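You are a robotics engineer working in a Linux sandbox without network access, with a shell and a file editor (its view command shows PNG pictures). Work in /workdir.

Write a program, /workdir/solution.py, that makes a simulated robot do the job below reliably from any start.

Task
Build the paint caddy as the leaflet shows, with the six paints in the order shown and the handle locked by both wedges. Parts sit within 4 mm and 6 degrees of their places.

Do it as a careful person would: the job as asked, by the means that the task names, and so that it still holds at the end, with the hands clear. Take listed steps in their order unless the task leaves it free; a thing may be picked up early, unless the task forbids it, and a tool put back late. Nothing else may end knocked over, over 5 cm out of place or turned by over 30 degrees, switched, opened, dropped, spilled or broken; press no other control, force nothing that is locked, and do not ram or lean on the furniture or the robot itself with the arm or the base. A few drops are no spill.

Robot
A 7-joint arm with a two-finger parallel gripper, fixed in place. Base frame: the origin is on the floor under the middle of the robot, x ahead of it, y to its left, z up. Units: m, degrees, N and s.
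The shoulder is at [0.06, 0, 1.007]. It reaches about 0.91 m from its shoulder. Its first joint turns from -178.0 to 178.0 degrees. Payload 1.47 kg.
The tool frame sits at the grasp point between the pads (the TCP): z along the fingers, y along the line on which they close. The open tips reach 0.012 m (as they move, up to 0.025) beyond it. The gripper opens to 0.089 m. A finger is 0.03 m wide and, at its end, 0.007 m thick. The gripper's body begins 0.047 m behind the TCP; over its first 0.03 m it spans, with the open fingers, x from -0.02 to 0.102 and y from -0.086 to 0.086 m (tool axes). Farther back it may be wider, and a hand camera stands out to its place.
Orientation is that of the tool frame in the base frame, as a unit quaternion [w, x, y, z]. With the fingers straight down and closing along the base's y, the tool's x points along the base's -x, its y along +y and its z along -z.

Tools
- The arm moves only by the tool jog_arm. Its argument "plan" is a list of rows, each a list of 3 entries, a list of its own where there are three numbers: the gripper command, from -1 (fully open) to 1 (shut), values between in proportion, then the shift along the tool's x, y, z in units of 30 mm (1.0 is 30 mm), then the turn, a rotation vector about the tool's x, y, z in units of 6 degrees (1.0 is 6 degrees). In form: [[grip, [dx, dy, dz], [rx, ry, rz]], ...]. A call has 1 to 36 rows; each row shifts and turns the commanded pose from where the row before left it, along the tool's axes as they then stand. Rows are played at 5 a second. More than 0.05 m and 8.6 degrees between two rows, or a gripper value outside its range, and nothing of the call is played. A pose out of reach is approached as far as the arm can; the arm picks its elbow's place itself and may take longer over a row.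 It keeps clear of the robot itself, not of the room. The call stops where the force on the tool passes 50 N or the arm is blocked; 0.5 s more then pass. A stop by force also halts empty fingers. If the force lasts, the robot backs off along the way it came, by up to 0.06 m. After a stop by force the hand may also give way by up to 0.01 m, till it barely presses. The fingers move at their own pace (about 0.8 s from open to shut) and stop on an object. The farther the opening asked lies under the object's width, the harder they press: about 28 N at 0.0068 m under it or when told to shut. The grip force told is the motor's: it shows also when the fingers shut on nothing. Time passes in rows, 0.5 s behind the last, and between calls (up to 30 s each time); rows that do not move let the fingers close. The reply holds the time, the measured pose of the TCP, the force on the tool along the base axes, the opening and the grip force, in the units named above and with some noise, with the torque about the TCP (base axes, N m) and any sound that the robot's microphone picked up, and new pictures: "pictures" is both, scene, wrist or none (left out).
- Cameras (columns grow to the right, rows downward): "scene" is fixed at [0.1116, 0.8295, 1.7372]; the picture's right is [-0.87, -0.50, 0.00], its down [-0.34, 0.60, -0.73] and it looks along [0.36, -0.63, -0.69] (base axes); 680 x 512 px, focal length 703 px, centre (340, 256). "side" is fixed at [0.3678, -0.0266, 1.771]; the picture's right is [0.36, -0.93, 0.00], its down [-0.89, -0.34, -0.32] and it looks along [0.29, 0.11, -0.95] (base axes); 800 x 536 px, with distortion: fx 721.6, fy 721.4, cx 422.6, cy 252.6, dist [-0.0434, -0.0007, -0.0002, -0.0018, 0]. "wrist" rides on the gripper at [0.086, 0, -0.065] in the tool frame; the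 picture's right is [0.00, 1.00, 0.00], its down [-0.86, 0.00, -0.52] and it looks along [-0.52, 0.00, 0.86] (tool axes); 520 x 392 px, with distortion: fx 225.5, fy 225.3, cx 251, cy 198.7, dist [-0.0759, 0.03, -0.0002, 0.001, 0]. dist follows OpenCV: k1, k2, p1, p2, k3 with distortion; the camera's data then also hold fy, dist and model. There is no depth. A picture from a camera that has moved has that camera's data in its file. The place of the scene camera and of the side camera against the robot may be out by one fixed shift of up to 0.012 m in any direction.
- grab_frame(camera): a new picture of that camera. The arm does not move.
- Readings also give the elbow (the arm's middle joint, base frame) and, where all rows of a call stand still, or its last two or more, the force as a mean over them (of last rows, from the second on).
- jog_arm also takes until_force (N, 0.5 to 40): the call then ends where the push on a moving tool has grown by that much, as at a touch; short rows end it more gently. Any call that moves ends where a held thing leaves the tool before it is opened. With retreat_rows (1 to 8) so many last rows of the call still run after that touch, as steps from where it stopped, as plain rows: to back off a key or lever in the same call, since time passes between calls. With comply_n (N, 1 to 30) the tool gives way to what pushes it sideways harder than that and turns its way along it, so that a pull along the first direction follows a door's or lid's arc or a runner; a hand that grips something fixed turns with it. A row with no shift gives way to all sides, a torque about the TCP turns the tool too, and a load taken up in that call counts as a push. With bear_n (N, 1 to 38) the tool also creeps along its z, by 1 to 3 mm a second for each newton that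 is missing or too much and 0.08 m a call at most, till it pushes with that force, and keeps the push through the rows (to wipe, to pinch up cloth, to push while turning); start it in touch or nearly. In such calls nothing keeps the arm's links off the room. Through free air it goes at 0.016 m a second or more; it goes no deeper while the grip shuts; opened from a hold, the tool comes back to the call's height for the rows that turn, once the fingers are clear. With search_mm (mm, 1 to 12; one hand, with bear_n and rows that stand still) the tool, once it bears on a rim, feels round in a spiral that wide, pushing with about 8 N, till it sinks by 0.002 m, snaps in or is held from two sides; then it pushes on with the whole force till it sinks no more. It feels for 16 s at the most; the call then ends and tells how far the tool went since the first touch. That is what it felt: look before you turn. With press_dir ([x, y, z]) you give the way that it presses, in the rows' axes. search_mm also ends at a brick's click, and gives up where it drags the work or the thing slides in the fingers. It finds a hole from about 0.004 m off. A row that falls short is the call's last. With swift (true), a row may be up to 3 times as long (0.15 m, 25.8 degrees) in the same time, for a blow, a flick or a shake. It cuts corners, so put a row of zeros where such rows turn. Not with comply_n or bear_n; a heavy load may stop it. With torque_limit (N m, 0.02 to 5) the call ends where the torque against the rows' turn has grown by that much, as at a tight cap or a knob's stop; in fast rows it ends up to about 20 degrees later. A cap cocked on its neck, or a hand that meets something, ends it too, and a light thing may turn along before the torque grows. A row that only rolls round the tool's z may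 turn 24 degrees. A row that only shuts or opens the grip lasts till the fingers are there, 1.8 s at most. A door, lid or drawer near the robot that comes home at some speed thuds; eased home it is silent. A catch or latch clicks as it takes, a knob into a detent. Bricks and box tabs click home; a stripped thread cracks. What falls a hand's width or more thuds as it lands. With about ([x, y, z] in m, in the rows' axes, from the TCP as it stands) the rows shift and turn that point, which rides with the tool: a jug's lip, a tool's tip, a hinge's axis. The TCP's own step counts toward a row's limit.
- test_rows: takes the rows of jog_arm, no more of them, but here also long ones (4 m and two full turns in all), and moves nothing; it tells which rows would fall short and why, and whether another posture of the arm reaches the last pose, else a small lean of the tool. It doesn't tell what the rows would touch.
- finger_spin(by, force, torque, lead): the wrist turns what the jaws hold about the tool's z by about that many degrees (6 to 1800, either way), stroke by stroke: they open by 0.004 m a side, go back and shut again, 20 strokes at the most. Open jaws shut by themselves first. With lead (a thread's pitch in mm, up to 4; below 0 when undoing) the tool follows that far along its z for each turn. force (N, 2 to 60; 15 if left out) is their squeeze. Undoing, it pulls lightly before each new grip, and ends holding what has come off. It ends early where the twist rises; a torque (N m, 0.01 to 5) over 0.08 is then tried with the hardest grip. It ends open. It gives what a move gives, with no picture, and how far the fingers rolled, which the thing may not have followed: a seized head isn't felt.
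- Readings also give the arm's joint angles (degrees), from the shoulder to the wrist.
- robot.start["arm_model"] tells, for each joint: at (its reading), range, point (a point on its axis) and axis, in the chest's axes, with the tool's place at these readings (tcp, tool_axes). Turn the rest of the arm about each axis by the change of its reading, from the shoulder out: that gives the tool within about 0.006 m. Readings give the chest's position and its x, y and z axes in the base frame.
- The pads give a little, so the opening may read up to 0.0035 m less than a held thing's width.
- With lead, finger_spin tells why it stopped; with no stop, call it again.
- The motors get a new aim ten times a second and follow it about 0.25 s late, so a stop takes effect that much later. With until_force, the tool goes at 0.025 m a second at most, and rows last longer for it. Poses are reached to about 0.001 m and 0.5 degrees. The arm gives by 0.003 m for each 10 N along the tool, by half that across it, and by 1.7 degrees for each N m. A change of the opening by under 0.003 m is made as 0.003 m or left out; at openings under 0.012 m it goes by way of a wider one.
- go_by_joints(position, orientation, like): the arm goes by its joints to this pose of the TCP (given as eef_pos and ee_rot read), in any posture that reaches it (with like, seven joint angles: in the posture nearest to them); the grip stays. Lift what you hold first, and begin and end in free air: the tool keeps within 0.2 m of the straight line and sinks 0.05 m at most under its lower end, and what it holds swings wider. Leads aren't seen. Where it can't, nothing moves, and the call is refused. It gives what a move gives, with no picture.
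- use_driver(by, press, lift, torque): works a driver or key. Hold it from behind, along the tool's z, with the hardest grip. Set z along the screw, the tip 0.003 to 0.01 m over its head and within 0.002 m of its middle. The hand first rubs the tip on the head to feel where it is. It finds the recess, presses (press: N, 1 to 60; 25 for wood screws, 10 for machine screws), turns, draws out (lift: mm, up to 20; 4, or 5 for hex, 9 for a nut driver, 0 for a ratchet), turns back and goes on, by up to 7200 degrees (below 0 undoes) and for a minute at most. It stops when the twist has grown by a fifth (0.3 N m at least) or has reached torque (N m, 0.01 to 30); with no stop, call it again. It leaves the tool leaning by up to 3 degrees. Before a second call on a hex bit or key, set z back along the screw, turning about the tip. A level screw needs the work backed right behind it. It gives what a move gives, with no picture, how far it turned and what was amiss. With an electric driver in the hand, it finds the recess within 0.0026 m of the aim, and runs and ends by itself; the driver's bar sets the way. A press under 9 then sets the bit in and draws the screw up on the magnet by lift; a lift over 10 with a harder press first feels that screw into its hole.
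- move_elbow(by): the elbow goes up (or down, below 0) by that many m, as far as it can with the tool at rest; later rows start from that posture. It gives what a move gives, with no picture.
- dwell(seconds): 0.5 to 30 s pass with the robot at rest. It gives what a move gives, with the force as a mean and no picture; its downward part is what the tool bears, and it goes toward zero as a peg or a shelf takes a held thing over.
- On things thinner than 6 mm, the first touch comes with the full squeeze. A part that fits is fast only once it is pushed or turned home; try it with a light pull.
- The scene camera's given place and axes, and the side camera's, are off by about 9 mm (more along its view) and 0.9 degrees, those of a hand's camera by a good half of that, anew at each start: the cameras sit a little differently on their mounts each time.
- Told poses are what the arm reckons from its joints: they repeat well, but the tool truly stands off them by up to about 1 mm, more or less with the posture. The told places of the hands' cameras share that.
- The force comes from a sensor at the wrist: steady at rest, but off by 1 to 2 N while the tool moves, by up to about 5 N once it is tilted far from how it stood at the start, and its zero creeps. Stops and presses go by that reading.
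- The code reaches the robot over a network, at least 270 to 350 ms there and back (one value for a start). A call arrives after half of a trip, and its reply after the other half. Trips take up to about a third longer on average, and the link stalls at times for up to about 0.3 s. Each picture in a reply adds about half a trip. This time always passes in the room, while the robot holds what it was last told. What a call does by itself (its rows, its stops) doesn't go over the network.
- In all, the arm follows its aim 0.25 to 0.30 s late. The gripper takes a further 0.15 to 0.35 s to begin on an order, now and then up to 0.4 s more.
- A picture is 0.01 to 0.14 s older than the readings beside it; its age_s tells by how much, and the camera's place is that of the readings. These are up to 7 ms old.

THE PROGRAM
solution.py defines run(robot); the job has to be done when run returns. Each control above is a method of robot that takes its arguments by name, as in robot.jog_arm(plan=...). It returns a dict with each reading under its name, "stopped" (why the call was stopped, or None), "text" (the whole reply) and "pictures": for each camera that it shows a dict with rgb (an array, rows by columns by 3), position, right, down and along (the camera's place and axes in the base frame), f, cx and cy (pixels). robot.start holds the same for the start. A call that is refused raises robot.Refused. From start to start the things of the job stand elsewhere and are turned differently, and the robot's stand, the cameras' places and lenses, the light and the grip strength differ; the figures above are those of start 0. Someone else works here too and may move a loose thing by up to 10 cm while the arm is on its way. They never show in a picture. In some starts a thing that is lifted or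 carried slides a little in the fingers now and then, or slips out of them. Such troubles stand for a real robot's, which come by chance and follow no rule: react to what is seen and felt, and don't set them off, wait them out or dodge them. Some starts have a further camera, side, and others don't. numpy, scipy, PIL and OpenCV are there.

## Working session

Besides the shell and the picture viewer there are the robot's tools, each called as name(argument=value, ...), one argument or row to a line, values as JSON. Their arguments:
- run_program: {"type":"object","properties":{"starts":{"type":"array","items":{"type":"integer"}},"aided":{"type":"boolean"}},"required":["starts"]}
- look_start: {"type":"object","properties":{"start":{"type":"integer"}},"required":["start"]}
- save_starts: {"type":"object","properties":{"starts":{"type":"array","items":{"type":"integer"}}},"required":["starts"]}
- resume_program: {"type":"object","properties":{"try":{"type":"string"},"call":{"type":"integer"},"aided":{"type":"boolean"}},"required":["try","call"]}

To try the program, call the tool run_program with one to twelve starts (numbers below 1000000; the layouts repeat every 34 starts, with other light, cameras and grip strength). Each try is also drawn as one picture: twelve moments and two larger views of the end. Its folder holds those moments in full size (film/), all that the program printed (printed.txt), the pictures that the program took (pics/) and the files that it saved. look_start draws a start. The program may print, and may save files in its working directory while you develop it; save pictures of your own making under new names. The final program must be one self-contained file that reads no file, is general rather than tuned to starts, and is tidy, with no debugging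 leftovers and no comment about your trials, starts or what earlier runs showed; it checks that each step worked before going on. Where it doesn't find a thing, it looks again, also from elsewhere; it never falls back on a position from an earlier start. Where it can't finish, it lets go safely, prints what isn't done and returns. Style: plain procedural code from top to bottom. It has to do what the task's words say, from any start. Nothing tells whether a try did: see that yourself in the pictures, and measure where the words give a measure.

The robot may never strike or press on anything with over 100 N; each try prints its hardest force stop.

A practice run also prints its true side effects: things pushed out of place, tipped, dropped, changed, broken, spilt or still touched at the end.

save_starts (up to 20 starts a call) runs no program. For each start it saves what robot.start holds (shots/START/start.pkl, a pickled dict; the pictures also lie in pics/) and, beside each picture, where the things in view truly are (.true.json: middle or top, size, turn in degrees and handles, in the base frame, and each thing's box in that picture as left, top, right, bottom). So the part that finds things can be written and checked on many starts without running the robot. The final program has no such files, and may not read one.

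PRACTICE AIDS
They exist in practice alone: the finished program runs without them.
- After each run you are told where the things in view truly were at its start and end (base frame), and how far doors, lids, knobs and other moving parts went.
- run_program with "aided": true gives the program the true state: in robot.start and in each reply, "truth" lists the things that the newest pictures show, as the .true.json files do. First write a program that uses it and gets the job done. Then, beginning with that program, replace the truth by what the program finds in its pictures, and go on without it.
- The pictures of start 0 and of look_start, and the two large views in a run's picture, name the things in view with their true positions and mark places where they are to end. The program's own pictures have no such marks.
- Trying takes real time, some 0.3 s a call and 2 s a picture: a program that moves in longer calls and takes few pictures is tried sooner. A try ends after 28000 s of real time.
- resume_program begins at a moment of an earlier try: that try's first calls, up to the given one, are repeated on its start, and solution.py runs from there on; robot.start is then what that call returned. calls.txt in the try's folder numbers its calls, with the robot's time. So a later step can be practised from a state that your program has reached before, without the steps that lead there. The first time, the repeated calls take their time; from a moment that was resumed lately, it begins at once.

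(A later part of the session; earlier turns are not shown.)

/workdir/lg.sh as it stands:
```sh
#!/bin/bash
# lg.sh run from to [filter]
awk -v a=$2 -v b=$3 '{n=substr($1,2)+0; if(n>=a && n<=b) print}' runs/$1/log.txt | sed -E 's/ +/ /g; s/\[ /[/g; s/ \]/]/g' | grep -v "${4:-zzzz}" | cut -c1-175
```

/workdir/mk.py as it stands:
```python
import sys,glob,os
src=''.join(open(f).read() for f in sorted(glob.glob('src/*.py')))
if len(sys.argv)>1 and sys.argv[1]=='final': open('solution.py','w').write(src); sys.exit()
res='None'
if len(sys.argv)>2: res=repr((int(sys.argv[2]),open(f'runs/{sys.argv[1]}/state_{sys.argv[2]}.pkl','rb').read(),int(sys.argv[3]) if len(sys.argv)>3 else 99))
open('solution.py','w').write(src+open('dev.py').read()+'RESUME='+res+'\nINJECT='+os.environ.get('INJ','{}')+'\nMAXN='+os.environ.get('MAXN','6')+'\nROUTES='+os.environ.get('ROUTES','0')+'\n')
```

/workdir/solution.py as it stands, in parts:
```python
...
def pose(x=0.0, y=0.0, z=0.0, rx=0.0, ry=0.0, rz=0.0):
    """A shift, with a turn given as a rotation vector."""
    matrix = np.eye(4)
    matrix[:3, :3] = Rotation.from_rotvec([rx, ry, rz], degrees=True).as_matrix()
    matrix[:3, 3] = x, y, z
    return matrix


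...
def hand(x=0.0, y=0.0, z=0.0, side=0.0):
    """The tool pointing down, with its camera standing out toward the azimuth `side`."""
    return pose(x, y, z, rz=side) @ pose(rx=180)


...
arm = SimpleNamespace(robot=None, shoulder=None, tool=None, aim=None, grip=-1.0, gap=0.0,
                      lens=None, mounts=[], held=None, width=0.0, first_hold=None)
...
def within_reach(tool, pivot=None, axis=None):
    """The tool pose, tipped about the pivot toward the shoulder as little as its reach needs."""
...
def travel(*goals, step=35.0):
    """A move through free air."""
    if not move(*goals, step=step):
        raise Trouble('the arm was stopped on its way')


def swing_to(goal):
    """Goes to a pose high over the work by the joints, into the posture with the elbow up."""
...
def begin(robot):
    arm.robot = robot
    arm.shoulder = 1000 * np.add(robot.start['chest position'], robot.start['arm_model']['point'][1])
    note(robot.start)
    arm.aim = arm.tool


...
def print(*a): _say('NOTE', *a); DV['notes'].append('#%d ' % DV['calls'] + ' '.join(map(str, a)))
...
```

View /workdir/runs/025_start16/film.png

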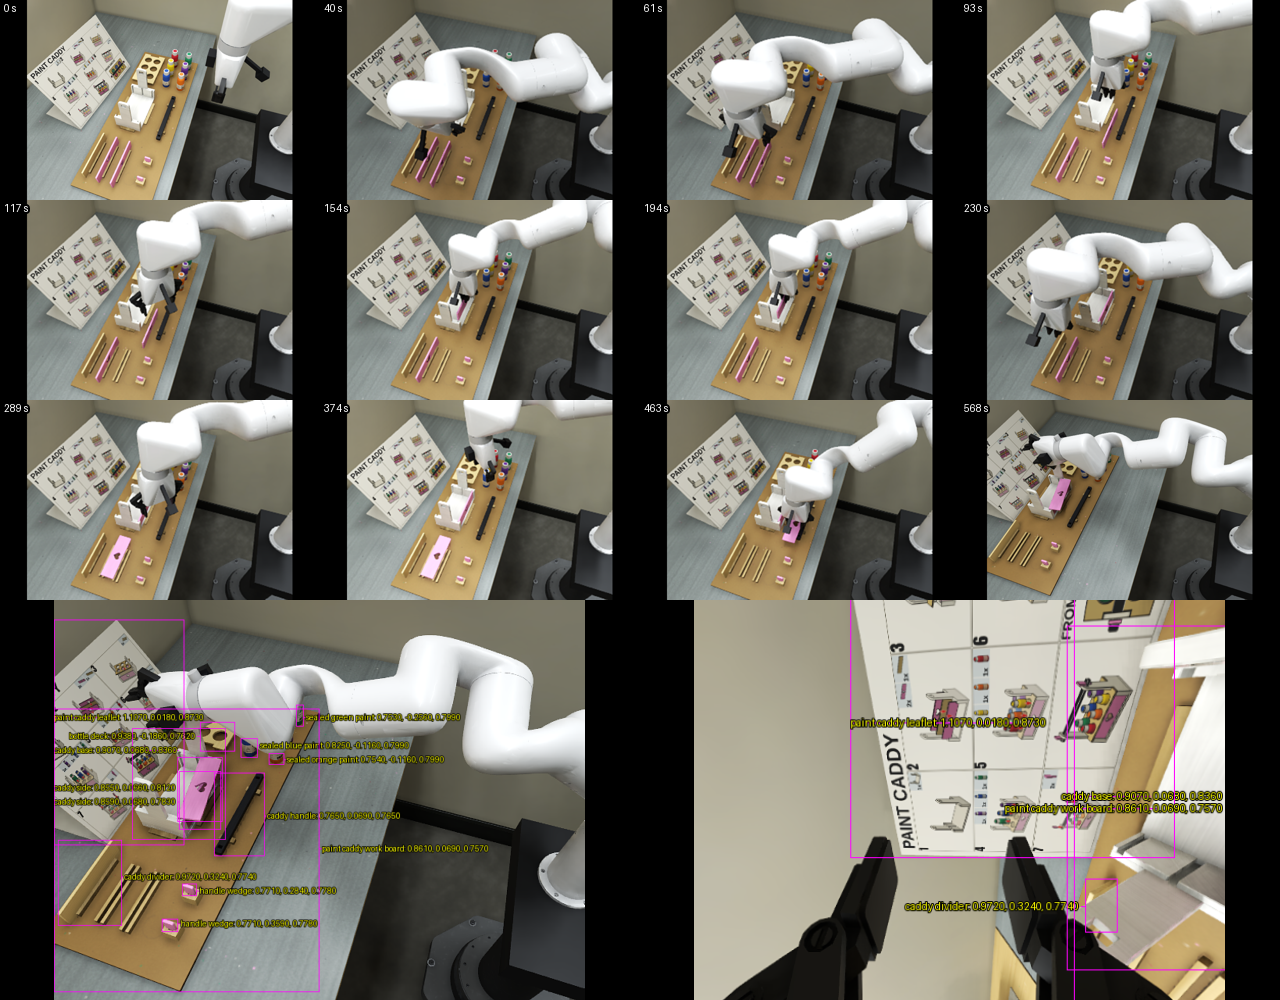

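```bash
cd /workdir && python mk.py final; cat >> solution.py <<'E'

def run(robot):
    begin(robot)
    travel(within_reach(pose(z=200 + arm.shoulder[2] - arm.aim[2, 3]) @ arm.aim))
    swing_to(hand(700, 0, 1100))
    def go(x, n):
        r = robot.jog_arm(plan=[[-1, [x / 30, 0, 0], [0, 0, 0]]] * n); print(x * n, r['eef_pos'], r['stopped'], r['text'][:200].replace('\n', ' | ') if 'short' in r['text'] else '')
    for far in (30, 8, 4):
        swing_to(hand(700, 0, 1100))
        print(robot.test_rows(plan=[[-1, [far / 30, 0, 0], [0, 0, 0]]] * 10)['text'][:200])
        go(far, 10); go(0, 1); go(-20, 1); go(-20, 1)
E
grep -n "NOTE\|INJECT\|TAKE\|PUT\|STOPPED\|SETTLED" runs/025_start19/log.txt | sed -E 's/ +/ /g' | cut -d: -f2- | cut -c1-150 | sed -n '/INJECT/,$p' | tail -n +1 | awk '/green/{f=1} f' | head -22; echo;  ./lg.sh 025_start21 96 112 "fit " | cut -c1-150; grep "INJECT" runs/025_start1/log.txt
```

```text
#157 t416 TAKE green paint tool [ 0. 0. 104. 127.28 -127.28 -0. ] w 25.5 46 slack 0.0 att [ 0. 0. -89.97]
#172 t469 INJECT [ 2.57 53.39 92.4 -0. -0.09 -0.03]
#173 t471 NOTE green paint: injected drop
#188 t498 SETTLED mid [-115.23 62.51 28.42] rot [-144.21 -10.64 -103.05] slant 109 height None
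#188 t498 TAKE green paint tool [ 14.87 3.98 52.61 7.85 -59.64 13.6 ] w 34 47 slack 0.0 att [ 12.39 -10.18 0.85]
#198 t527 PUT green paint [-120.69 141.26 16.29 119.3 15.8 119.32] att [ 0. -30.21 0. ]
#217 t573 SETTLED mid [-70.12 141.79 17.52] rot [124.63 6.99 123.02] slant 91 height None
#217 t573 TAKE green paint tool [ 10.84 0. 35. 127.28 0. -127.28] w 34 47 slack 0.0 att [ -6.58 0.75 179.93]
#224 t595 NOTE green paint: the hand does not get round it
#239 t626 SETTLED mid [-70.11 141.79 18.02] rot [-125.87 4.46 -124.83] slant 90 height None
#239 t626 TAKE green paint tool [ 10.84 0. 35. -0. -90. -0. ] w 34 47 slack 0.0 att [ 3.93 0.48 -0.09]
#249 t656 PUT green paint [-120.01 141.23 16.49 127.27 -0.01 127.27] att [0. 0.19 0.05]
#268 t694 SETTLED mid [-70.87 140.68 16.95] rot [-124.22 5.88 -125.01] slant 90 height None
#268 t694 TAKE green paint tool [ 10.84 0. 18. 127.28 0. -127.28] w 34 47 slack 0.0 att [ 5.3 -0.36 179.92]
#278 t722 PUT green paint [-120.11 141.25 16.45 -127.27 -0.01 -127.27] att [ 0. -0.23 180.04]
#297 t764 SETTLED mid [-69.56 136.97 17.08] rot [124.27 5.32 124.88] slant 90 height None
#297 t764 TAKE green paint tool [ 10.84 0. 35. -0. -90. -0. ] w 34 47 slack 0.0 att [-5.09 -0.27 -0.21]
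#307 t793 PUT green paint [-120.28 141.28 16.25 -127.26 -0.05 -127.26] att [ 0. -0.08 0.04]
#326 t832 SETTLED mid [-69.63 141.55 17.25] rot [123.99 6.47 124.16] slant 90 height None
#326 t832 TAKE green paint tool [ 10.84 0. 35. 127.28 0. -127.28] w 34 47 slack 0.0 att [ -6.1 -0.07 179.92]
#333 t854 NOTE green paint: the hand does not get round it
#348 t885 SETTLED mid [-69.5 141.38 17.4 ] rot [-126.39 2.03 -126.59] slant 90 height None

#98 t252 move ok [47.49 0.27 76.73 -1.31 -3.77 30.06] err [0.04 0.59 0.65 0.08 -0.03 -0.07] F [0.4, -0.2, -0.2] [0.03, 0.05, 0.01]
#99 t253 HELD truth-est [-0.45 -0.53 -1.14] yaw -60.0 tilt 4 est [-1.28 -3.7 30.08]
#99 t253 hold [-0.13 0.07 0. 0.02 -0. -0.02] sup 0.83 slid 0.1 turned 0.0 
#100 t257 move ok [46.91 0.53 72.17 -0.33 -3.55 -0.02] err [0.62 0.04 0.82 0.25 -0.12 0.01] F [0.1, -0.4, -0.5] [0.06, 0.01, 0.01]
#101 t258 HELD truth-est [-0.65 0.32 -0.99] yaw -90.0 tilt 4 est [-0.33 -3.61 -0.01]
#101 t258 hold [0.11 0.03 -0. 0.08 -0. -0.08] sup 0.88 slid 0.1 turned 0.1 
#102 t260 move ok [46.47 -0.22 63.51 -0.33 -3.47 0.04] err [-0.13 -0.38 -0.54 -0.08 -0.14 -0.04] F [-0.1, -0.4, -0.5] [0.06, -0.02, 0.02]
#103 t263 move ok [47.17 -0.12 51.61 -0.33 -3.47 0.04] err [0.02 -0.51 -0.61 -0.28 -0.15 -0.04] F [0.0, -0.4, -0.4] [0.06, -0.04, 0.01]
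#104 t266 move STOP [47.05 0.18 34.98 -0.33 -2.66 -0.04] err [0.34 -0.43 -0.07 0.28 -0.16 0.04] F [-0.3, -0.2, -1.7] [-0.03, 0.09, -0.04]
#105 t268 move STOP [47.31 0.04 34.58 -0.25 -2.74 0.04] err [0.14 -0.24 -0. 0.2 -0.08 -0.04] F [0.4, -0.4, -0.3] [0.08, 0.14, 0.0]
#106 t270 move STOP [46.81 0.04 34.28 -0.25 -2.74 0.04] err [0.14 -0.75 -0.07 0.19 -0.08 -0.04] F [1.2, -0.7, 0.1] [0.12, 0.1, 0.0]
#106 t270 NOTE back side: it does not go home
#106 t270 --- step
#106 t270 PUT back side [-90.25 0.14 -0.16 0. 0. -0.1] att [0. -0.1 89.94]
#106 t270 ROUTE 0s 25 [48 0 79 0] [31 0 187 0] [13 0 193 0] [-5 0 193 0] [-23 0 193 0] [-41 0 79 0] [-59 0 79 0] [-77 0 38 0] [-90 0 19 0] [-90 0 19 0
#108 t289 move ok [-91.03 -0.47 19.32 0.08 0.34 0.12] err [-0.68 -0.52 -0.47 0.34 0.08 -0.23] F [0.0, -0.2, -0.5] [0.03, 0.0, 0.0]
#109 t294 move STOP [-90.67 -0.04 -0.19 -0. 0.26 0.04] err [-0.18 -0.22 -0.05 0.26 -0. -0.14] F [0.4, -0.3, 0.1] [0.01, 0.02, 0.02]
#111 t298 --- step
#111 t298 TAKE back side tool [0. 0. 44. 127.28 127.28 0.] w 6 26 slack 0.0 att [0. 0. 90.04]
#85 t226   INJECT [ 35.12 261.31  25.63  -0.    -3.97  -0.6 ]
#152 t406   INJECT [   0.36 -156.12  193.49   -0.11   -0.1    -0.09]
#259 t691   INJECT [ -99.74 -363.54   25.69    0.      0.     -0.17]
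```

run_program(
  starts=[25],
  aided=true,
)

```text
start 25: the program crashed; ended at 11 s after 5 calls; force stops 0; side effects: none; picture: runs/026_start25/film.png
truly, at the start (base frame, m): caddy side middle [0.597, 0.415, 0.774], turned -90.0 degrees; caddy side middle [0.652, 0.415, 0.774], turned -90.0 degrees; caddy divider middle [0.707, 0.415, 0.774], turned -90.0 degrees; bottle deck middle [0.675, -0.095, 0.762], turned -90.0 degrees; sealed red paint middle [0.562, -0.165, 0.799], turned -82.0 degrees; sealed orange paint middle [0.492, -0.025, 0.799], turned -104.0 degrees; sealed yellow paint middle [0.562, -0.095, 0.799], turned -70.0 degrees; sealed green paint middle [0.492, -0.165, 0.799], turned -95.0 degrees; sealed blue paint middle [0.562, -0.025, 0.799], turned -78.0 degrees; sealed purple paint middle [0.492, -0.095, 0.799], turned -108.0 degrees; caddy handle middle [0.502, 0.16, 0.765], turned -90.0 degrees; handle wedge middle [0.507, 0.375, 0.778], turned -90.0 degrees; handle wedge middle [0.507, 0.45, 0.778], turned -90.0 degrees
truly, at the end (base frame, m): caddy side middle [0.597, 0.415, 0.774], turned -90.0 degrees; caddy side middle [0.652, 0.415, 0.774], turned -90.0 degrees; caddy divider middle [0.707, 0.415, 0.774], turned -90.0 degrees; bottle deck middle [0.675, -0.095, 0.762], turned -90.0 degrees; sealed red paint middle [0.562, -0.165, 0.799], turned -82.0 degrees; sealed orange paint middle [0.492, -0.025, 0.799], turned -104.0 degrees; sealed yellow paint middle [0.562, -0.095, 0.799], turned -70.0 degrees; sealed green paint middle [0.492, -0.165, 0.799], turned -95.0 degrees; sealed blue paint middle [0.562, -0.025, 0.799], turned -78.0 degrees; sealed purple paint middle [0.492, -0.095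, 0.799], turned -108.0 degrees; caddy handle middle [0.502, 0.16, 0.765], turned -90.0 degrees; handle wedge middle [0.507, 0.375, 0.778], turned -90.0 degrees; handle wedge middle [0.507, 0.45, 0.778], turned -90.0 degrees; caddy base middle [0.642, 0.16, 0.836], turned -90.0 degrees
Traceback (most recent call last):
  File "solution.py", line 644, in swing_to
    reply = note(arm.robot.go_by_joints(position=(goal[:3, 3] / 1000).tolist(),
                 ~~~~~~~~~~~~~~~~~~~~~~^^^^^^^^^^^^^^^^^^^^^^^^^^^^^^^^^^^^^^^^
Refused: it found no way there; nothing moved

During handling of the above exception, another exception occurred:

Traceback (most recent call last):
  File "solution.py", line 1678, in run
    swing_to(hand(700, 0, 1100))
    ~~~~~~~~^^^^^^^^^^^^^^^^^^^^
  File "solution.py", line 648, in swing_to
    travel(goal)
    ~~~~~~^^^^^^
  File "solution.py", line 636, in travel
    raise Trouble('the arm was stopped on its way')
<run_path>.Trouble: the arm was stopped on its way
```

```bash
cd /workdir && wc -l src/*.py && cat src/a_geom.py src/c_move.py src/c_route.py
```

```text
  223 src/a_geom.py
  316 src/b_see.py
  141 src/c_move.py
  109 src/c_route.py
  301 src/d_find.py
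  326 src/e_take.py
  257 src/f_build.py
 1673 total
"""Builds the paint caddy: sides and divider, deck, six paints, handle, two wedges.

Lengths are in mm and angles in degrees; a pose is a 4 x 4 matrix in the robot's base frame.
A part's own frame lies under its middle, with y along its length and z up.
Parts are found by fitting their edges to pictures of the wrist camera, carried low, and put in
by feel. A part that has moved or fallen is looked for, stood up again and taken afresh.
"""
from functools import cache
from itertools import islice, product
from types import SimpleNamespace

import cv2
import numpy as np
from scipy.ndimage import maximum_filter1d
from scipy.optimize import linear_sum_assignment
from scipy.sparse import coo_matrix
from scipy.sparse.csgraph import dijkstra
from scipy.spatial.transform import Rotation


class Trouble(Exception):
    """A step did not work."""


# ---------------------------------------------------------------- poses

inv = np.linalg.inv
norm = np.linalg.norm


def pose(x=0.0, y=0.0, z=0.0, rx=0.0, ry=0.0, rz=0.0):
    """A shift, with a turn given as a rotation vector."""
    matrix = np.eye(4)
    matrix[:3, :3] = Rotation.from_rotvec([rx, ry, rz], degrees=True).as_matrix()
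    matrix[:3, 3] = x, y, z
    return matrix


def between(a, b):
    """The six numbers of the pose that leads from a to b, in a's axes."""
    step = inv(a) @ b
    return np.r_[step[:3, 3], Rotation.from_matrix(step[:3, :3]).as_rotvec(degrees=True)]


def apart(a, b):
    """How far two poses differ, counting a degree as 2 mm."""
    step = between(a, b)
    return np.hypot(norm(step[:3]), 2 * norm(step[3:]))


def apply(matrix, points):
    return np.asarray(points) @ matrix[:3, :3].T + matrix[:3, 3]


def about(point, rx=0.0, ry=0.0, rz=0.0):
    """A turn about a point."""
    return pose(*point, rx, ry, rz) @ pose(*np.negative(point))


def hand(x=0.0, y=0.0, z=0.0, side=0.0):
    """The tool pointing down, with its camera standing out toward the azimuth `side`."""
    return pose(x, y, z, rz=side) @ pose(rx=180)


def slant(direction):
    """The angle between a unit vector and the upright."""
    return np.degrees(np.arccos(np.clip(direction[2], -1, 1)))


# ---------------------------------------------------------------- the kit

def polyline(corners, spacing=4.0):
    """Points along a line through the corners, each with its direction: rows of six numbers."""
    rows = []
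    for a, b in zip(np.array(corners[:-1], float), np.array(corners[1:], float)):
        count = max(2, round(norm(b - a) / spacing))
        margin = min(1.5 / norm(b - a), 0.25)
        for t in np.linspace(margin, 1 - margin, count):
            rows.append(np.r_[a + t * (b - a), (b - a) / norm(b - a)])
    return np.array(rows)


def level(z, corners, spacing=4.0):
    return polyline([(x, y, z) for x, y in corners], spacing)


def upright(x, y, low, high):
    return polyline([(x, y, low), (x, y, high)], 7.0)


def ring(x, y, z, radius, count=20):
    angle = (np.arange(count) + 0.5) * 2 * np.pi / count
    cos, sin = np.cos(angle), np.sin(angle)
    return np.c_[x + radius * cos, y + radius * sin, z + 0 * cos, -sin, cos, 0 * cos]


def skin_of(boxes, spacing=2.5):
    """Points all over the faces of boxes, each of which is given by two corners."""
    faces = []
    for low, high in boxes:
        ticks = [np.linspace(a, b, int((b - a) / spacing) + 2) for a, b in zip(low, high)]
        for axis in range(3):
            face = [line[[0, -1]] if k == axis else line for k, line in enumerate(ticks)]
            faces.append(np.stack(np.meshgrid(*face), axis=-1).reshape(-1, 3))
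    return np.vstack(faces)


def shape(edges, boxes, face, whole=(), turns=(0, 180), flips=(0,)):
    """A shape from the edges, solid boxes and face points of its quarter at x, y >= 0.

    turns and flips: the angles about z and y by which it comes to look the same."""
    signs = [np.array([sx, sy, 1.0]) for sx in (-1, 1) for sy in (-1, 1)]
    boxes = np.unique([np.sort(np.array(box) * s, axis=0) for s in signs for box in boxes], axis=0)
    middle = np.array([0, 0, boxes[:, 1, 2].max() / 2])
    return SimpleNamespace(
        edges=np.vstack([line * np.r_[s, s] for s in signs for line in edges] + list(whole)),
        face=np.vstack([np.array(face) * s for s in signs]), boxes=boxes, skin=skin_of(boxes),
        middle=middle, twins=[about(middle, ry=flip) @ pose(rz=turn)
                              for flip in flips for turn in turns])


def board_shape():
    """The work board with its rails, pegs, stands and the jig."""
    blocks = ([(x + side, 255, 3.5, 65, 12) for x in (0, 55, 110) for side in (-7, 7)]
              + [(78, y, 42, 4, 10) for y in (-228, -282)] + [(-95, y, 18, 6, 10) for y in (-70, 70)]
              + [(-90, y, 15, 12, 26) for y in (215, 290)] + [(x, 0, 6, 57, 8) for x in (-17, 107)]
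              + [(45, y, 33, 6, 8) for y in (-102, 102)] + [(0, 0, 150, 380, 0)])
    corners = np.array([(1, 1), (1, -1), (-1, -1), (-1, 1), (1, 1)])
    boxes = np.array([[(x - dx, y - dy, -4), (x + dx, y + dy, top)] for x, y, dx, dy, top in blocks])
    return SimpleNamespace(
        edges=np.vstack([level(top, corners * (dx, dy) + (x, y), 16) for x, y, dx, dy, top in blocks]),
        boxes=boxes[:-1], skin=skin_of(boxes),
        face=np.array([(x, y, 0) for x in range(-130, 131, 20) for y in range(-360, 361, 20)]))


BOARD = board_shape()
BASE = shape(
    [level(60, [(24, 95), (55, 95), (55, 80), (50.2, 80), (50.2, 85.8), (43.8, 85.8), (43.8, 80),
                (3.2, 80)]),
     level(9, [(55, 0), (55, 78)], 7), level(9, [(6, 80), (42, 80)], 7)]
    + [upright(x, 80, 12, 58) for x in (3.2, 43.8, 50.2, 55)] + [upright(55, 95, 12, 58)]
    + [upright(21.8, y, 66, 162) for y in (86, 95)]
    + [level(174, [(0, y), (10, y)]) for y in (86, 95)]
    + [polyline([(0, y, 150), (9.3, y, 150), (9.3, y, 164), (0, y, 164)]) for y in (86, 95)],
    [[(-55, -95, 0), (55, 95, 9)], [(3.2, 80, 0), (43.8, 95, 60)], [(50.2, 80, 0), (55, 95, 60)],
     [(-55, 85.8, 0), (55, 95, 60)], [(-21.8, 86, 0), (21.8, 95, 150)],
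     [(9.3, 86, 0), (21.8, 95, 168)], [(-16, 86, 164), (16, 95, 174)]],
    [(x, 90, 60) for x in (30, 38, 46)] + [(5, 90, 174)])
PANEL = shape(
    [level(z, [(3, 0), (3, 84)], 6) for z in (0, 50.2)]
    + [level(z, [(0, 85), (2.5, 85)]) for z in (0, 50.2)] + [upright(3, 85, 4, 48)],
    [[(-3, -85, 0), (3, 85, 50.2)]], [(0, y, z) for y in range(20, 80, 15) for z in (10, 25, 40)],
    flips=(0, 180))
HEART = shape([polyline([(3, 0, 12), (3, 14.3, 27.5)], 2), polyline([(3, 5, 38), (3, 0, 33.5)], 2)],
              PANEL.boxes, PANEL.face)
DECK = shape(
    [level(z, [(55, 0), (55, 95), (22.5, 95), (22.5, 85.5), (0, 85.5)], 5) for z in (0, 6)],
    [[(-55, -85.5, 0), (55, 85.5, 6)], [(22.5, -95, 0), (55, 95, 6)]],
    [(x, y, 6) for x in (0, 48) for y in (27, 78)],
    [ring(x, y, z, 18) for x in (-23.5, 23.5) for y in (-54, 0, 54) for z in (0, 6)],
    flips=(0, 180))
PAINT = shape(
    [], [[(-x, -y, 0), (x, y, 72)] for x, y in ((16.5, 7), (13, 13), (7, 16.5))]
    + [[(-x, -y, 70), (x, y, 100)] for x, y in ((12.5, 7), (7, 12.5))],
    [(3, 3, 100), (14, 5, 70), (5, 14, 70), (11, 11, 55)],
    [ring(0, 0, 100, 12.75), ring(0, 0, 100, 8.7, 16)], turns=range(0, 360, 15))
HANDLE = shape(
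    [line for z in (0, 12) for line in (
        level(z, [(8.9, 0), (8.9, 108)], 6), level(z, [(0, 113.9), (5.5, 113.9)], 2),
        level(z, [(4.85, 95.6), (4.85, 103.1), (0, 103.1)]))],
    [[(-8.9, -113.9, 0), (8.9, 113.9, 12)]], [(3, y, 6) for y in range(20, 90, 15)], flips=(0, 180))
WEDGE = shape(
    [level(54, [(0, 3), (9, 3)], 2), level(54, [(10.8, 0), (10.8, 2.5)]),
     polyline([(10.8, 3, 26), (10.8, 3, 52)]), level(24, [(4.5, 3), (9.5, 3)], 2),
     polyline([(0, 3, 0), (2.7, 3, 0), (4.1, 3, 12), (4.1, 3, 24)])],
    [[(-10.8, -3, 24), (10.8, 3, 54)], [(-3.5, -3, 0), (3.5, 3, 25)]],
    [(x, 0, z) for x in (2, 6) for z in (30, 39, 48)] + [(1, 0, 14)])
LEAFLET = skin_of([[(x, -300, z - 5), (x + 40, 300, z)]
                   for x, z in ((175, 60), (205, 120), (235, 180), (265, 240))], 4)

# For each colour: its hue, how far the light may shift that, and its least saturation.
COLOURS = {'red': (357, 18, 0.45), 'orange': (28, 18, 0.68), 'yellow': (52, 18, 0.45),
           'green': (144, 32, 0.38), 'blue': (220, 24, 0.42), 'purple': (286, 30, 0.38),
           'pink': (327, 38, 0.08), 'wood': (53, 13.5, 0.15)}


def part(name, form, colour, rack=None, seat=None):
    """A thing, with its place on the board at the start (rack) and its place in the base (seat).

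    height: over the board while it stands level, else None. hold: its pose on the tool while it
    is held. lost: its pose is no more than a guess. views: those in which it was last spotted.
    tried: the poses at which the hand has tried to take it or to put it down."""
    return SimpleNamespace(name=name, shape=form, colour=colour, rack=rack, seat=seat, pose=None,
                           height=0.0 if rack is None else rack[2, 3], hold=None, views=[],
                           tried=[], lost=False, done=False)


board = part('work board', BOARD, 'wood')
base = part('base', BASE, 'white', pose(45, 0, 0))
panels = [part('front side', PANEL, 'pink', pose(0, 255, 0), pose(-47, 0, 9)),
          part('back side', PANEL, 'pink', pose(55, 255, 0), pose(47, 0, 9)),
          part('divider', PANEL, 'wood', pose(110, 255, 0), pose(0, 0, 9))]
deck = part('deck', DECK, 'wood', pose(78, -255, 10), pose(0, 0, 60))
paints = [part(colour + ' paint', PAINT, colour, seat=pose(x, y, 9))
          for x, row in ((23.5, ('green', 'blue', 'purple')), (-23.5, ('red', 'orange', 'yellow')))
          for y, colour in zip((54, 0, -54), row)]
handle = part('handle', HANDLE, 'black', pose(-95, 0, 10), pose(0, 0, 150))
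wedges = [part('left wedge', WEDGE, 'pink', pose(-90, 290, 2), pose(0, 99.3, 138)),
          part('right wedge', WEDGE, 'pink', pose(-90, 215, 2), pose(0, -99.3, 138))]
STEPS = panels + [deck] + paints + [handle] + wedges
THINGS = [board, base] + STEPS
RACKED = [thing for thing in THINGS if thing.rack is not None]
KIT = SimpleNamespace(
    edges=np.vstack([BOARD.edges[BOARD.edges[:, 2] == 0]] + [
        thing.shape.edges[thing.shape.edges[:, 2] > 2][::3] + np.r_[thing.rack[:3, 3], 0, 0, 0]
        for thing in RACKED]),
    boxes=np.vstack([BOARD.boxes] + [thing.shape.boxes + thing.rack[:3, 3] for thing in RACKED]))

# tool: the measured pose of the TCP. aim: its commanded pose. lens: the camera's pose on the tool.
arm = SimpleNamespace(robot=None, shoulder=None, tool=None, aim=None, grip=-1.0, gap=0.0,
                      lens=None, mounts=[], held=None, width=0.0, first_hold=None)


# ---------------------------------------------------------------- moving

FLANGE, WRIST_OFFSET, STRETCH = 246.7, 76.0, 643.0
STILL = [0.0, 0.0, 0.0], [0.0, 0.0, 0.0]


def note(reply):
    """Keeps the readings of a reply, and notices when a held thing is gone."""
    w, x, y, z = reply['ee_rot']
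    arm.tool = np.eye(4)
    arm.tool[:3, :3] = Rotation.from_quat([x, y, z, w]).as_matrix()
    arm.tool[:3, 3] = 1000 * np.array(reply['eef_pos'])
    arm.gap = 1000 * reply['finger_gap']
    if arm.held and (arm.gap < arm.width - 3.5 or 'left the tool' in (reply['stopped'] or '')):
        arm.aim, arm.held.lost = arm.tool, True
        leave(arm.held)
        raise Trouble('it slipped out of the fingers')
    return reply


def held_at(thing):
    return arm.tool @ thing.hold


def leave(thing):
    """From now on the thing no longer rides with the tool."""
    thing.pose, thing.hold, thing.views, arm.held = held_at(thing), None, [], None


def bearing(tool):
    """The azimuth of the tool from the shoulder."""
    return np.degrees(np.arctan2(*(tool[:3, 3] - arm.shoulder)[1::-1]))


def attitude(tool):
    """How the hand leans, as a rotation vector's x and y, and the azimuth of its camera."""
    axis = np.cross([0, 0, -1], tool[:3, 2])
    lean = axis / max(norm(axis), 1e-9) * slant(-tool[:3, 2])
    plumb = pose(0, 0, 0, *-lean) @ tool
    side = np.degrees(np.arctan2(plumb[1, 0], plumb[0, 0]))
    return np.r_[lean[:2], (side - bearing(tool) + 180) % 360 - 180 + bearing(tool)]


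def reaches(tool):
    """Whether the wrist joint stays near enough to the shoulder."""
    back = arm.shoulder - apply(tool, [0, 0, -FLANGE])
    axial = back @ tool[:3, 2]
    return np.hypot(axial, norm(back - axial * tool[:3, 2]) - WRIST_OFFSET) <= STRETCH


def within_reach(tool, pivot=None, axis=None):
    """The tool pose, tipped about the pivot toward the shoulder as little as its reach needs."""
    pivot = tool[:3, 3] if pivot is None else pivot
    if axis is None:
        axis = np.cross(pivot - arm.shoulder, [0, 0, 1])
    for angle in np.arange(0, 40, 0.2):
        tipped = about(pivot, *(axis / norm(axis) * angle)) @ tool
        if reaches(tipped):
            return tipped
    raise Trouble('a place is out of reach')


def stations(start, goal, step):
    """Poses on the straight way to the goal, at most `step` mm and step / 2 degrees apart."""
    way = between(start, goal)
    count = max(1, norm(way[:3]) / step, norm(way[3:]) / min(step / 2, 8))
    count = int(np.ceil(count))
    return [start @ pose(*(way * k / count)) for k in range(1, count + 1)]


def move(*goals, step=35.0, **options):
    """Moves the tool through the poses, `step` mm a row. Tells whether nothing stopped it."""
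    path = [arm.aim]
    for goal in goals:
        path += stations(path[-1], goal, step)
    for first in range(0, len(path) - 1, 36):
        piece = path[first:first + 37]
        rows = [between(a, b) for a, b in zip(piece, piece[1:])]
        plan = [[arm.grip, (row[:3] / 30).tolist(), (row[3:] / 6).tolist()] for row in rows]
        reply = note(arm.robot.jog_arm(plan=plan, **options))
        arm.aim = piece[-1]
        if reply['stopped']:
            passed = [p for a, b in zip(piece, piece[1:]) for p in stations(a, b, step / 8)]
            arm.aim = min(passed, key=lambda p: apart(p, arm.tool))
            if 'commanded pose now lies' not in reply['stopped']:
                arm.aim = arm.tool
            return False
        if apart(arm.aim, arm.tool) > 25:    # the arm has fallen short: its aim goes back to it
            move(arm.tool)
            return False
    return True


def travel(*goals, step=35.0):
    """A move through free air."""
    if not move(*goals, step=step):
        raise Trouble('the arm was stopped on its way')


def swing_to(goal):
    """Goes to a pose high over the work by the joints, into the posture with the elbow up."""
    azimuth, side = bearing(goal), attitude(goal)[2]
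    x, y, z, w = Rotation.from_matrix(goal[:3, :3]).as_quat()
    try:
        reply = note(arm.robot.go_by_joints(position=(goal[:3, 3] / 1000).tolist(),
                                            orientation=[w, x, y, z],
                                            like=[azimuth, 10, 0, 100, 0, 75, azimuth - side]))
    except arm.robot.Refused:
        travel(goal)
        return
    arm.aim = arm.tool if reply['stopped'] else goal
    if reply['stopped']:
        raise Trouble('the arm was stopped on its way')


def set_gap(gap):
    """Opens or shuts the fingers; at 0 they squeeze what is between them."""
    arm.grip = float(np.clip(1 - gap / 44.4, -1, 1))
    note(arm.robot.jog_arm(plan=[[arm.grip, *STILL]]))


def look():
    """Lets the arm settle and takes a picture with the wrist camera."""
    picture = note(arm.robot.jog_arm(plan=[[arm.grip, *STILL]], pictures='wrist'))['pictures']['wrist']
    told = np.eye(4)
    told[:3, :3] = np.array([picture['right'], picture['down'], picture['along']]).T
    told[:3, 3] = 1000 * np.array(picture['position'])
    # The camera's axes are told more finely than the tool's, so the tool's are taken from them.
    arm.mounts.append(between(arm.tool, told))
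    mount = pose(*np.mean(arm.mounts, axis=0))
    arm.tool[:3, :3] = Rotation.from_matrix(told[:3, :3] @ mount[:3, :3].T).as_matrix()
    arm.aim = arm.aim @ pose(*between(arm.aim, arm.tool) / 2)
    if arm.lens is None:
        arm.lens = mount
    return SimpleNamespace(
        image=cv2.GaussianBlur(np.asarray(picture['rgb'], np.float32), (0, 0), 0.6),
        tool=arm.tool.copy(), gap=arm.gap, dist=picture.get('dist', np.zeros(5)),
        focal=np.array([picture['f'], picture.get('fy', picture['f'])]),
        centre=np.array([picture['cx'], picture['cy']]) - 0.5)


# ---------------------------------------------------------------- keeping clear

CELL, REACH_OF_MAP = 1.5, 400    # the height map's cell, and half its width in cells


def cells_of(points):
    return tuple(np.clip(np.round(points[:, :2] / CELL).astype(int) + REACH_OF_MAP,
                         0, 2 * REACH_OF_MAP).T)


def relief(skip=None, margin=1):
    """A map of the heights over the board, with every thing widened by `margin` cells."""
    heights = np.full((2 * REACH_OF_MAP + 1,) * 2, -9, np.float32)
    skins = [apply(inv(board.pose) @ thing.pose, thing.shape.skin) for thing in THINGS
             if thing is not skip and thing.pose is not None and thing.hold is None and not thing.lost]
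    for skin in skins + [LEAFLET]:
        np.maximum.at(heights, cells_of(skin), skin[:, 2])
    return cv2.dilate(heights, np.ones((2 * margin + 1,) * 2, np.uint8))


def headroom(heights, place, skin):
    """How far a body at that pose could sink before it meets the height map."""
    points = apply(inv(board.pose) @ place, skin)
    return (points[:, 2] - heights[cells_of(points)]).min()


@cache
def hand_skin(gap, rim=0.0):
    boxes = hand_boxes(gap, rim)
    return np.vstack([skin_of(boxes[:4], 4), skin_of(boxes[4:], 8)])


def can_pose(tool):
    """Whether the arm can put the hand like this, with its wrist joints short of their ends."""
    lean = slant(-tool[:3, 2])
    return (lean < 82 and reaches(tool) and reaches(pose(z=20) @ tool)
            and abs(attitude(tool)[2] - bearing(tool)) < 165 - lean / 2)


def lowest_flight(heights, xs, ys, underside):
    """For a body whose origin is over the grid of xs and ys: the least height that clears the map."""
    step = xs[1] - xs[0]
    shifts = np.round(underside[:, :2] / step).astype(int)
    margin = np.abs(shifts).max()
    low = np.full((2 * margin + 1,) * 2, np.inf)
    np.minimum.at(low, tuple((shifts + margin).T), underside[:, 2])
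    wide = [line[0] + step * np.arange(-margin, len(line) + margin) for line in (xs, ys)]
    grid = np.stack(np.meshgrid(*wide, indexing='ij'), axis=-1)
    ground = heights[cells_of(grid.reshape(-1, 2))].reshape(grid.shape[:2])
    flight = np.full((len(xs), len(ys)), -np.inf)
    for i, j in np.argwhere(low < 190):
        np.maximum(flight, ground[i:i + len(xs), j:j + len(ys)] - low[i, j], out=flight)
    return flight


def cheapest_path(flight, toll, first, last):
    """Through a stack of grids, one for each attitude of the hand. Gives the nodes' indices."""
    number = np.arange(flight.size).reshape(flight.shape)
    whole, head, tail = slice(None), slice(None, -1), slice(1, None)
    links = [((whole, head, whole), (whole, tail, whole), 3), ((whole, whole, head), (whole, whole, tail), 3),
             ((whole, head, head), (whole, tail, tail), 4.2), ((whole, head, tail), (whole, tail, head), 4.2),
             ((head, whole, whole), (tail, whole, whole), 9)]
    costs = [length * (toll[a] + toll[b]) + 4 * abs(flight[a] - flight[b]) for a, b, length in links]
    ends = [np.concatenate([number[link[k]].ravel() for link in links]) for k in (0, 1)]
    graph = coo_matrix((np.concatenate([cost.ravel() for cost in costs]), ends), (flight.size,) * 2)
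    onward = dijkstra(graph, directed=False, indices=number[last], return_predecessors=True)[1]
    path = [number[first]]
    while path[-1] != number[last]:
        path.append(onward[path[-1]])
    return np.unravel_index(path, flight.shape)


def low_way(thing, goal, clearance):
    """Poses that take the held thing to over the goal by a way that keeps it low and over the board,
    so that a fall does the least harm."""
    hold = thing.hold @ pose(*thing.shape.middle)
    tools = arm.aim, goal @ inv(thing.hold)
    begin, end = (apply(inv(board.pose), (tool @ hold)[:3, 3]) for tool in tools)
    ends = [attitude(tool) for tool in tools]
    turns = []
    for rx, ry, side in np.linspace(*ends, 2 + int(norm(ends[1] - ends[0]) / 12)):
        turn = inv(board.pose) @ pose(rx=rx, ry=ry) @ hand(side=side) @ hold
        turns.append(pose(*-turn[:3, 3]) @ turn)
    xs, ys = (end[k] + 3 * np.arange((min(begin[k], end[k]) - end[k]) // 3 - 45,
                                     (max(begin[k], end[k]) - end[k]) // 3 + more)
              for k, more in ((0, 20), (1, 45)))
    heights = relief(margin=2)
    heights[heights < -5] = 25
    flight = np.array([lowest_flight(heights, xs, ys, np.vstack([
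        apply(turn, thing.shape.skin - thing.shape.middle) - [0, 0, clearance],
        apply(turn @ inv(hold), hand_skin(round(arm.gap), 3)) - [0, 0, 5]])) for turn in turns])
    nodes = [(k, np.abs(xs - point[0]).argmin(), np.abs(ys - point[1]).argmin())
             for k, point in ((0, begin), (len(turns) - 1, end))]
    # Where it begins and ends, the thing may well be closer to something than the map's margin.
    for (k, i, j), point in zip(nodes, (begin, end)):
        near = flight[k, i - 2:i + 3, j - 2:j + 3]
        near[:] = np.minimum(near, max(near.min(), point[2]))
    berth = np.array([cv2.dilate(layer, np.ones((7, 7), np.uint8)) for layer in flight])
    toll = 1 + (flight + berth / 2 - 1.5 * flight.min(axis=(1, 2), keepdims=True)) / 20
    # The rims of the board and the strip behind the caddy are bad places for a fall.
    toll += (np.abs(xs + 20) - 85).clip(0)[:, None] / 6 + (np.abs(ys) - 345).clip(0) / 12
    k, i, j = cheapest_path(flight, toll, *nodes)
    z = maximum_filter1d(flight[k, i, j], 5)
    z[-3:] = np.maximum(z[-3:], end[2])
    places = [pose(begin[0], begin[1], z[0]) @ turns[0]] + [
        pose(xs[i[n]], ys[j[n]], z[n]) @ turns[k[n]] for n in [*range(2, len(z) - 1, 2), -1]]
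    return [board.pose @ place @ pose(*-thing.shape.middle) for place in places]
```

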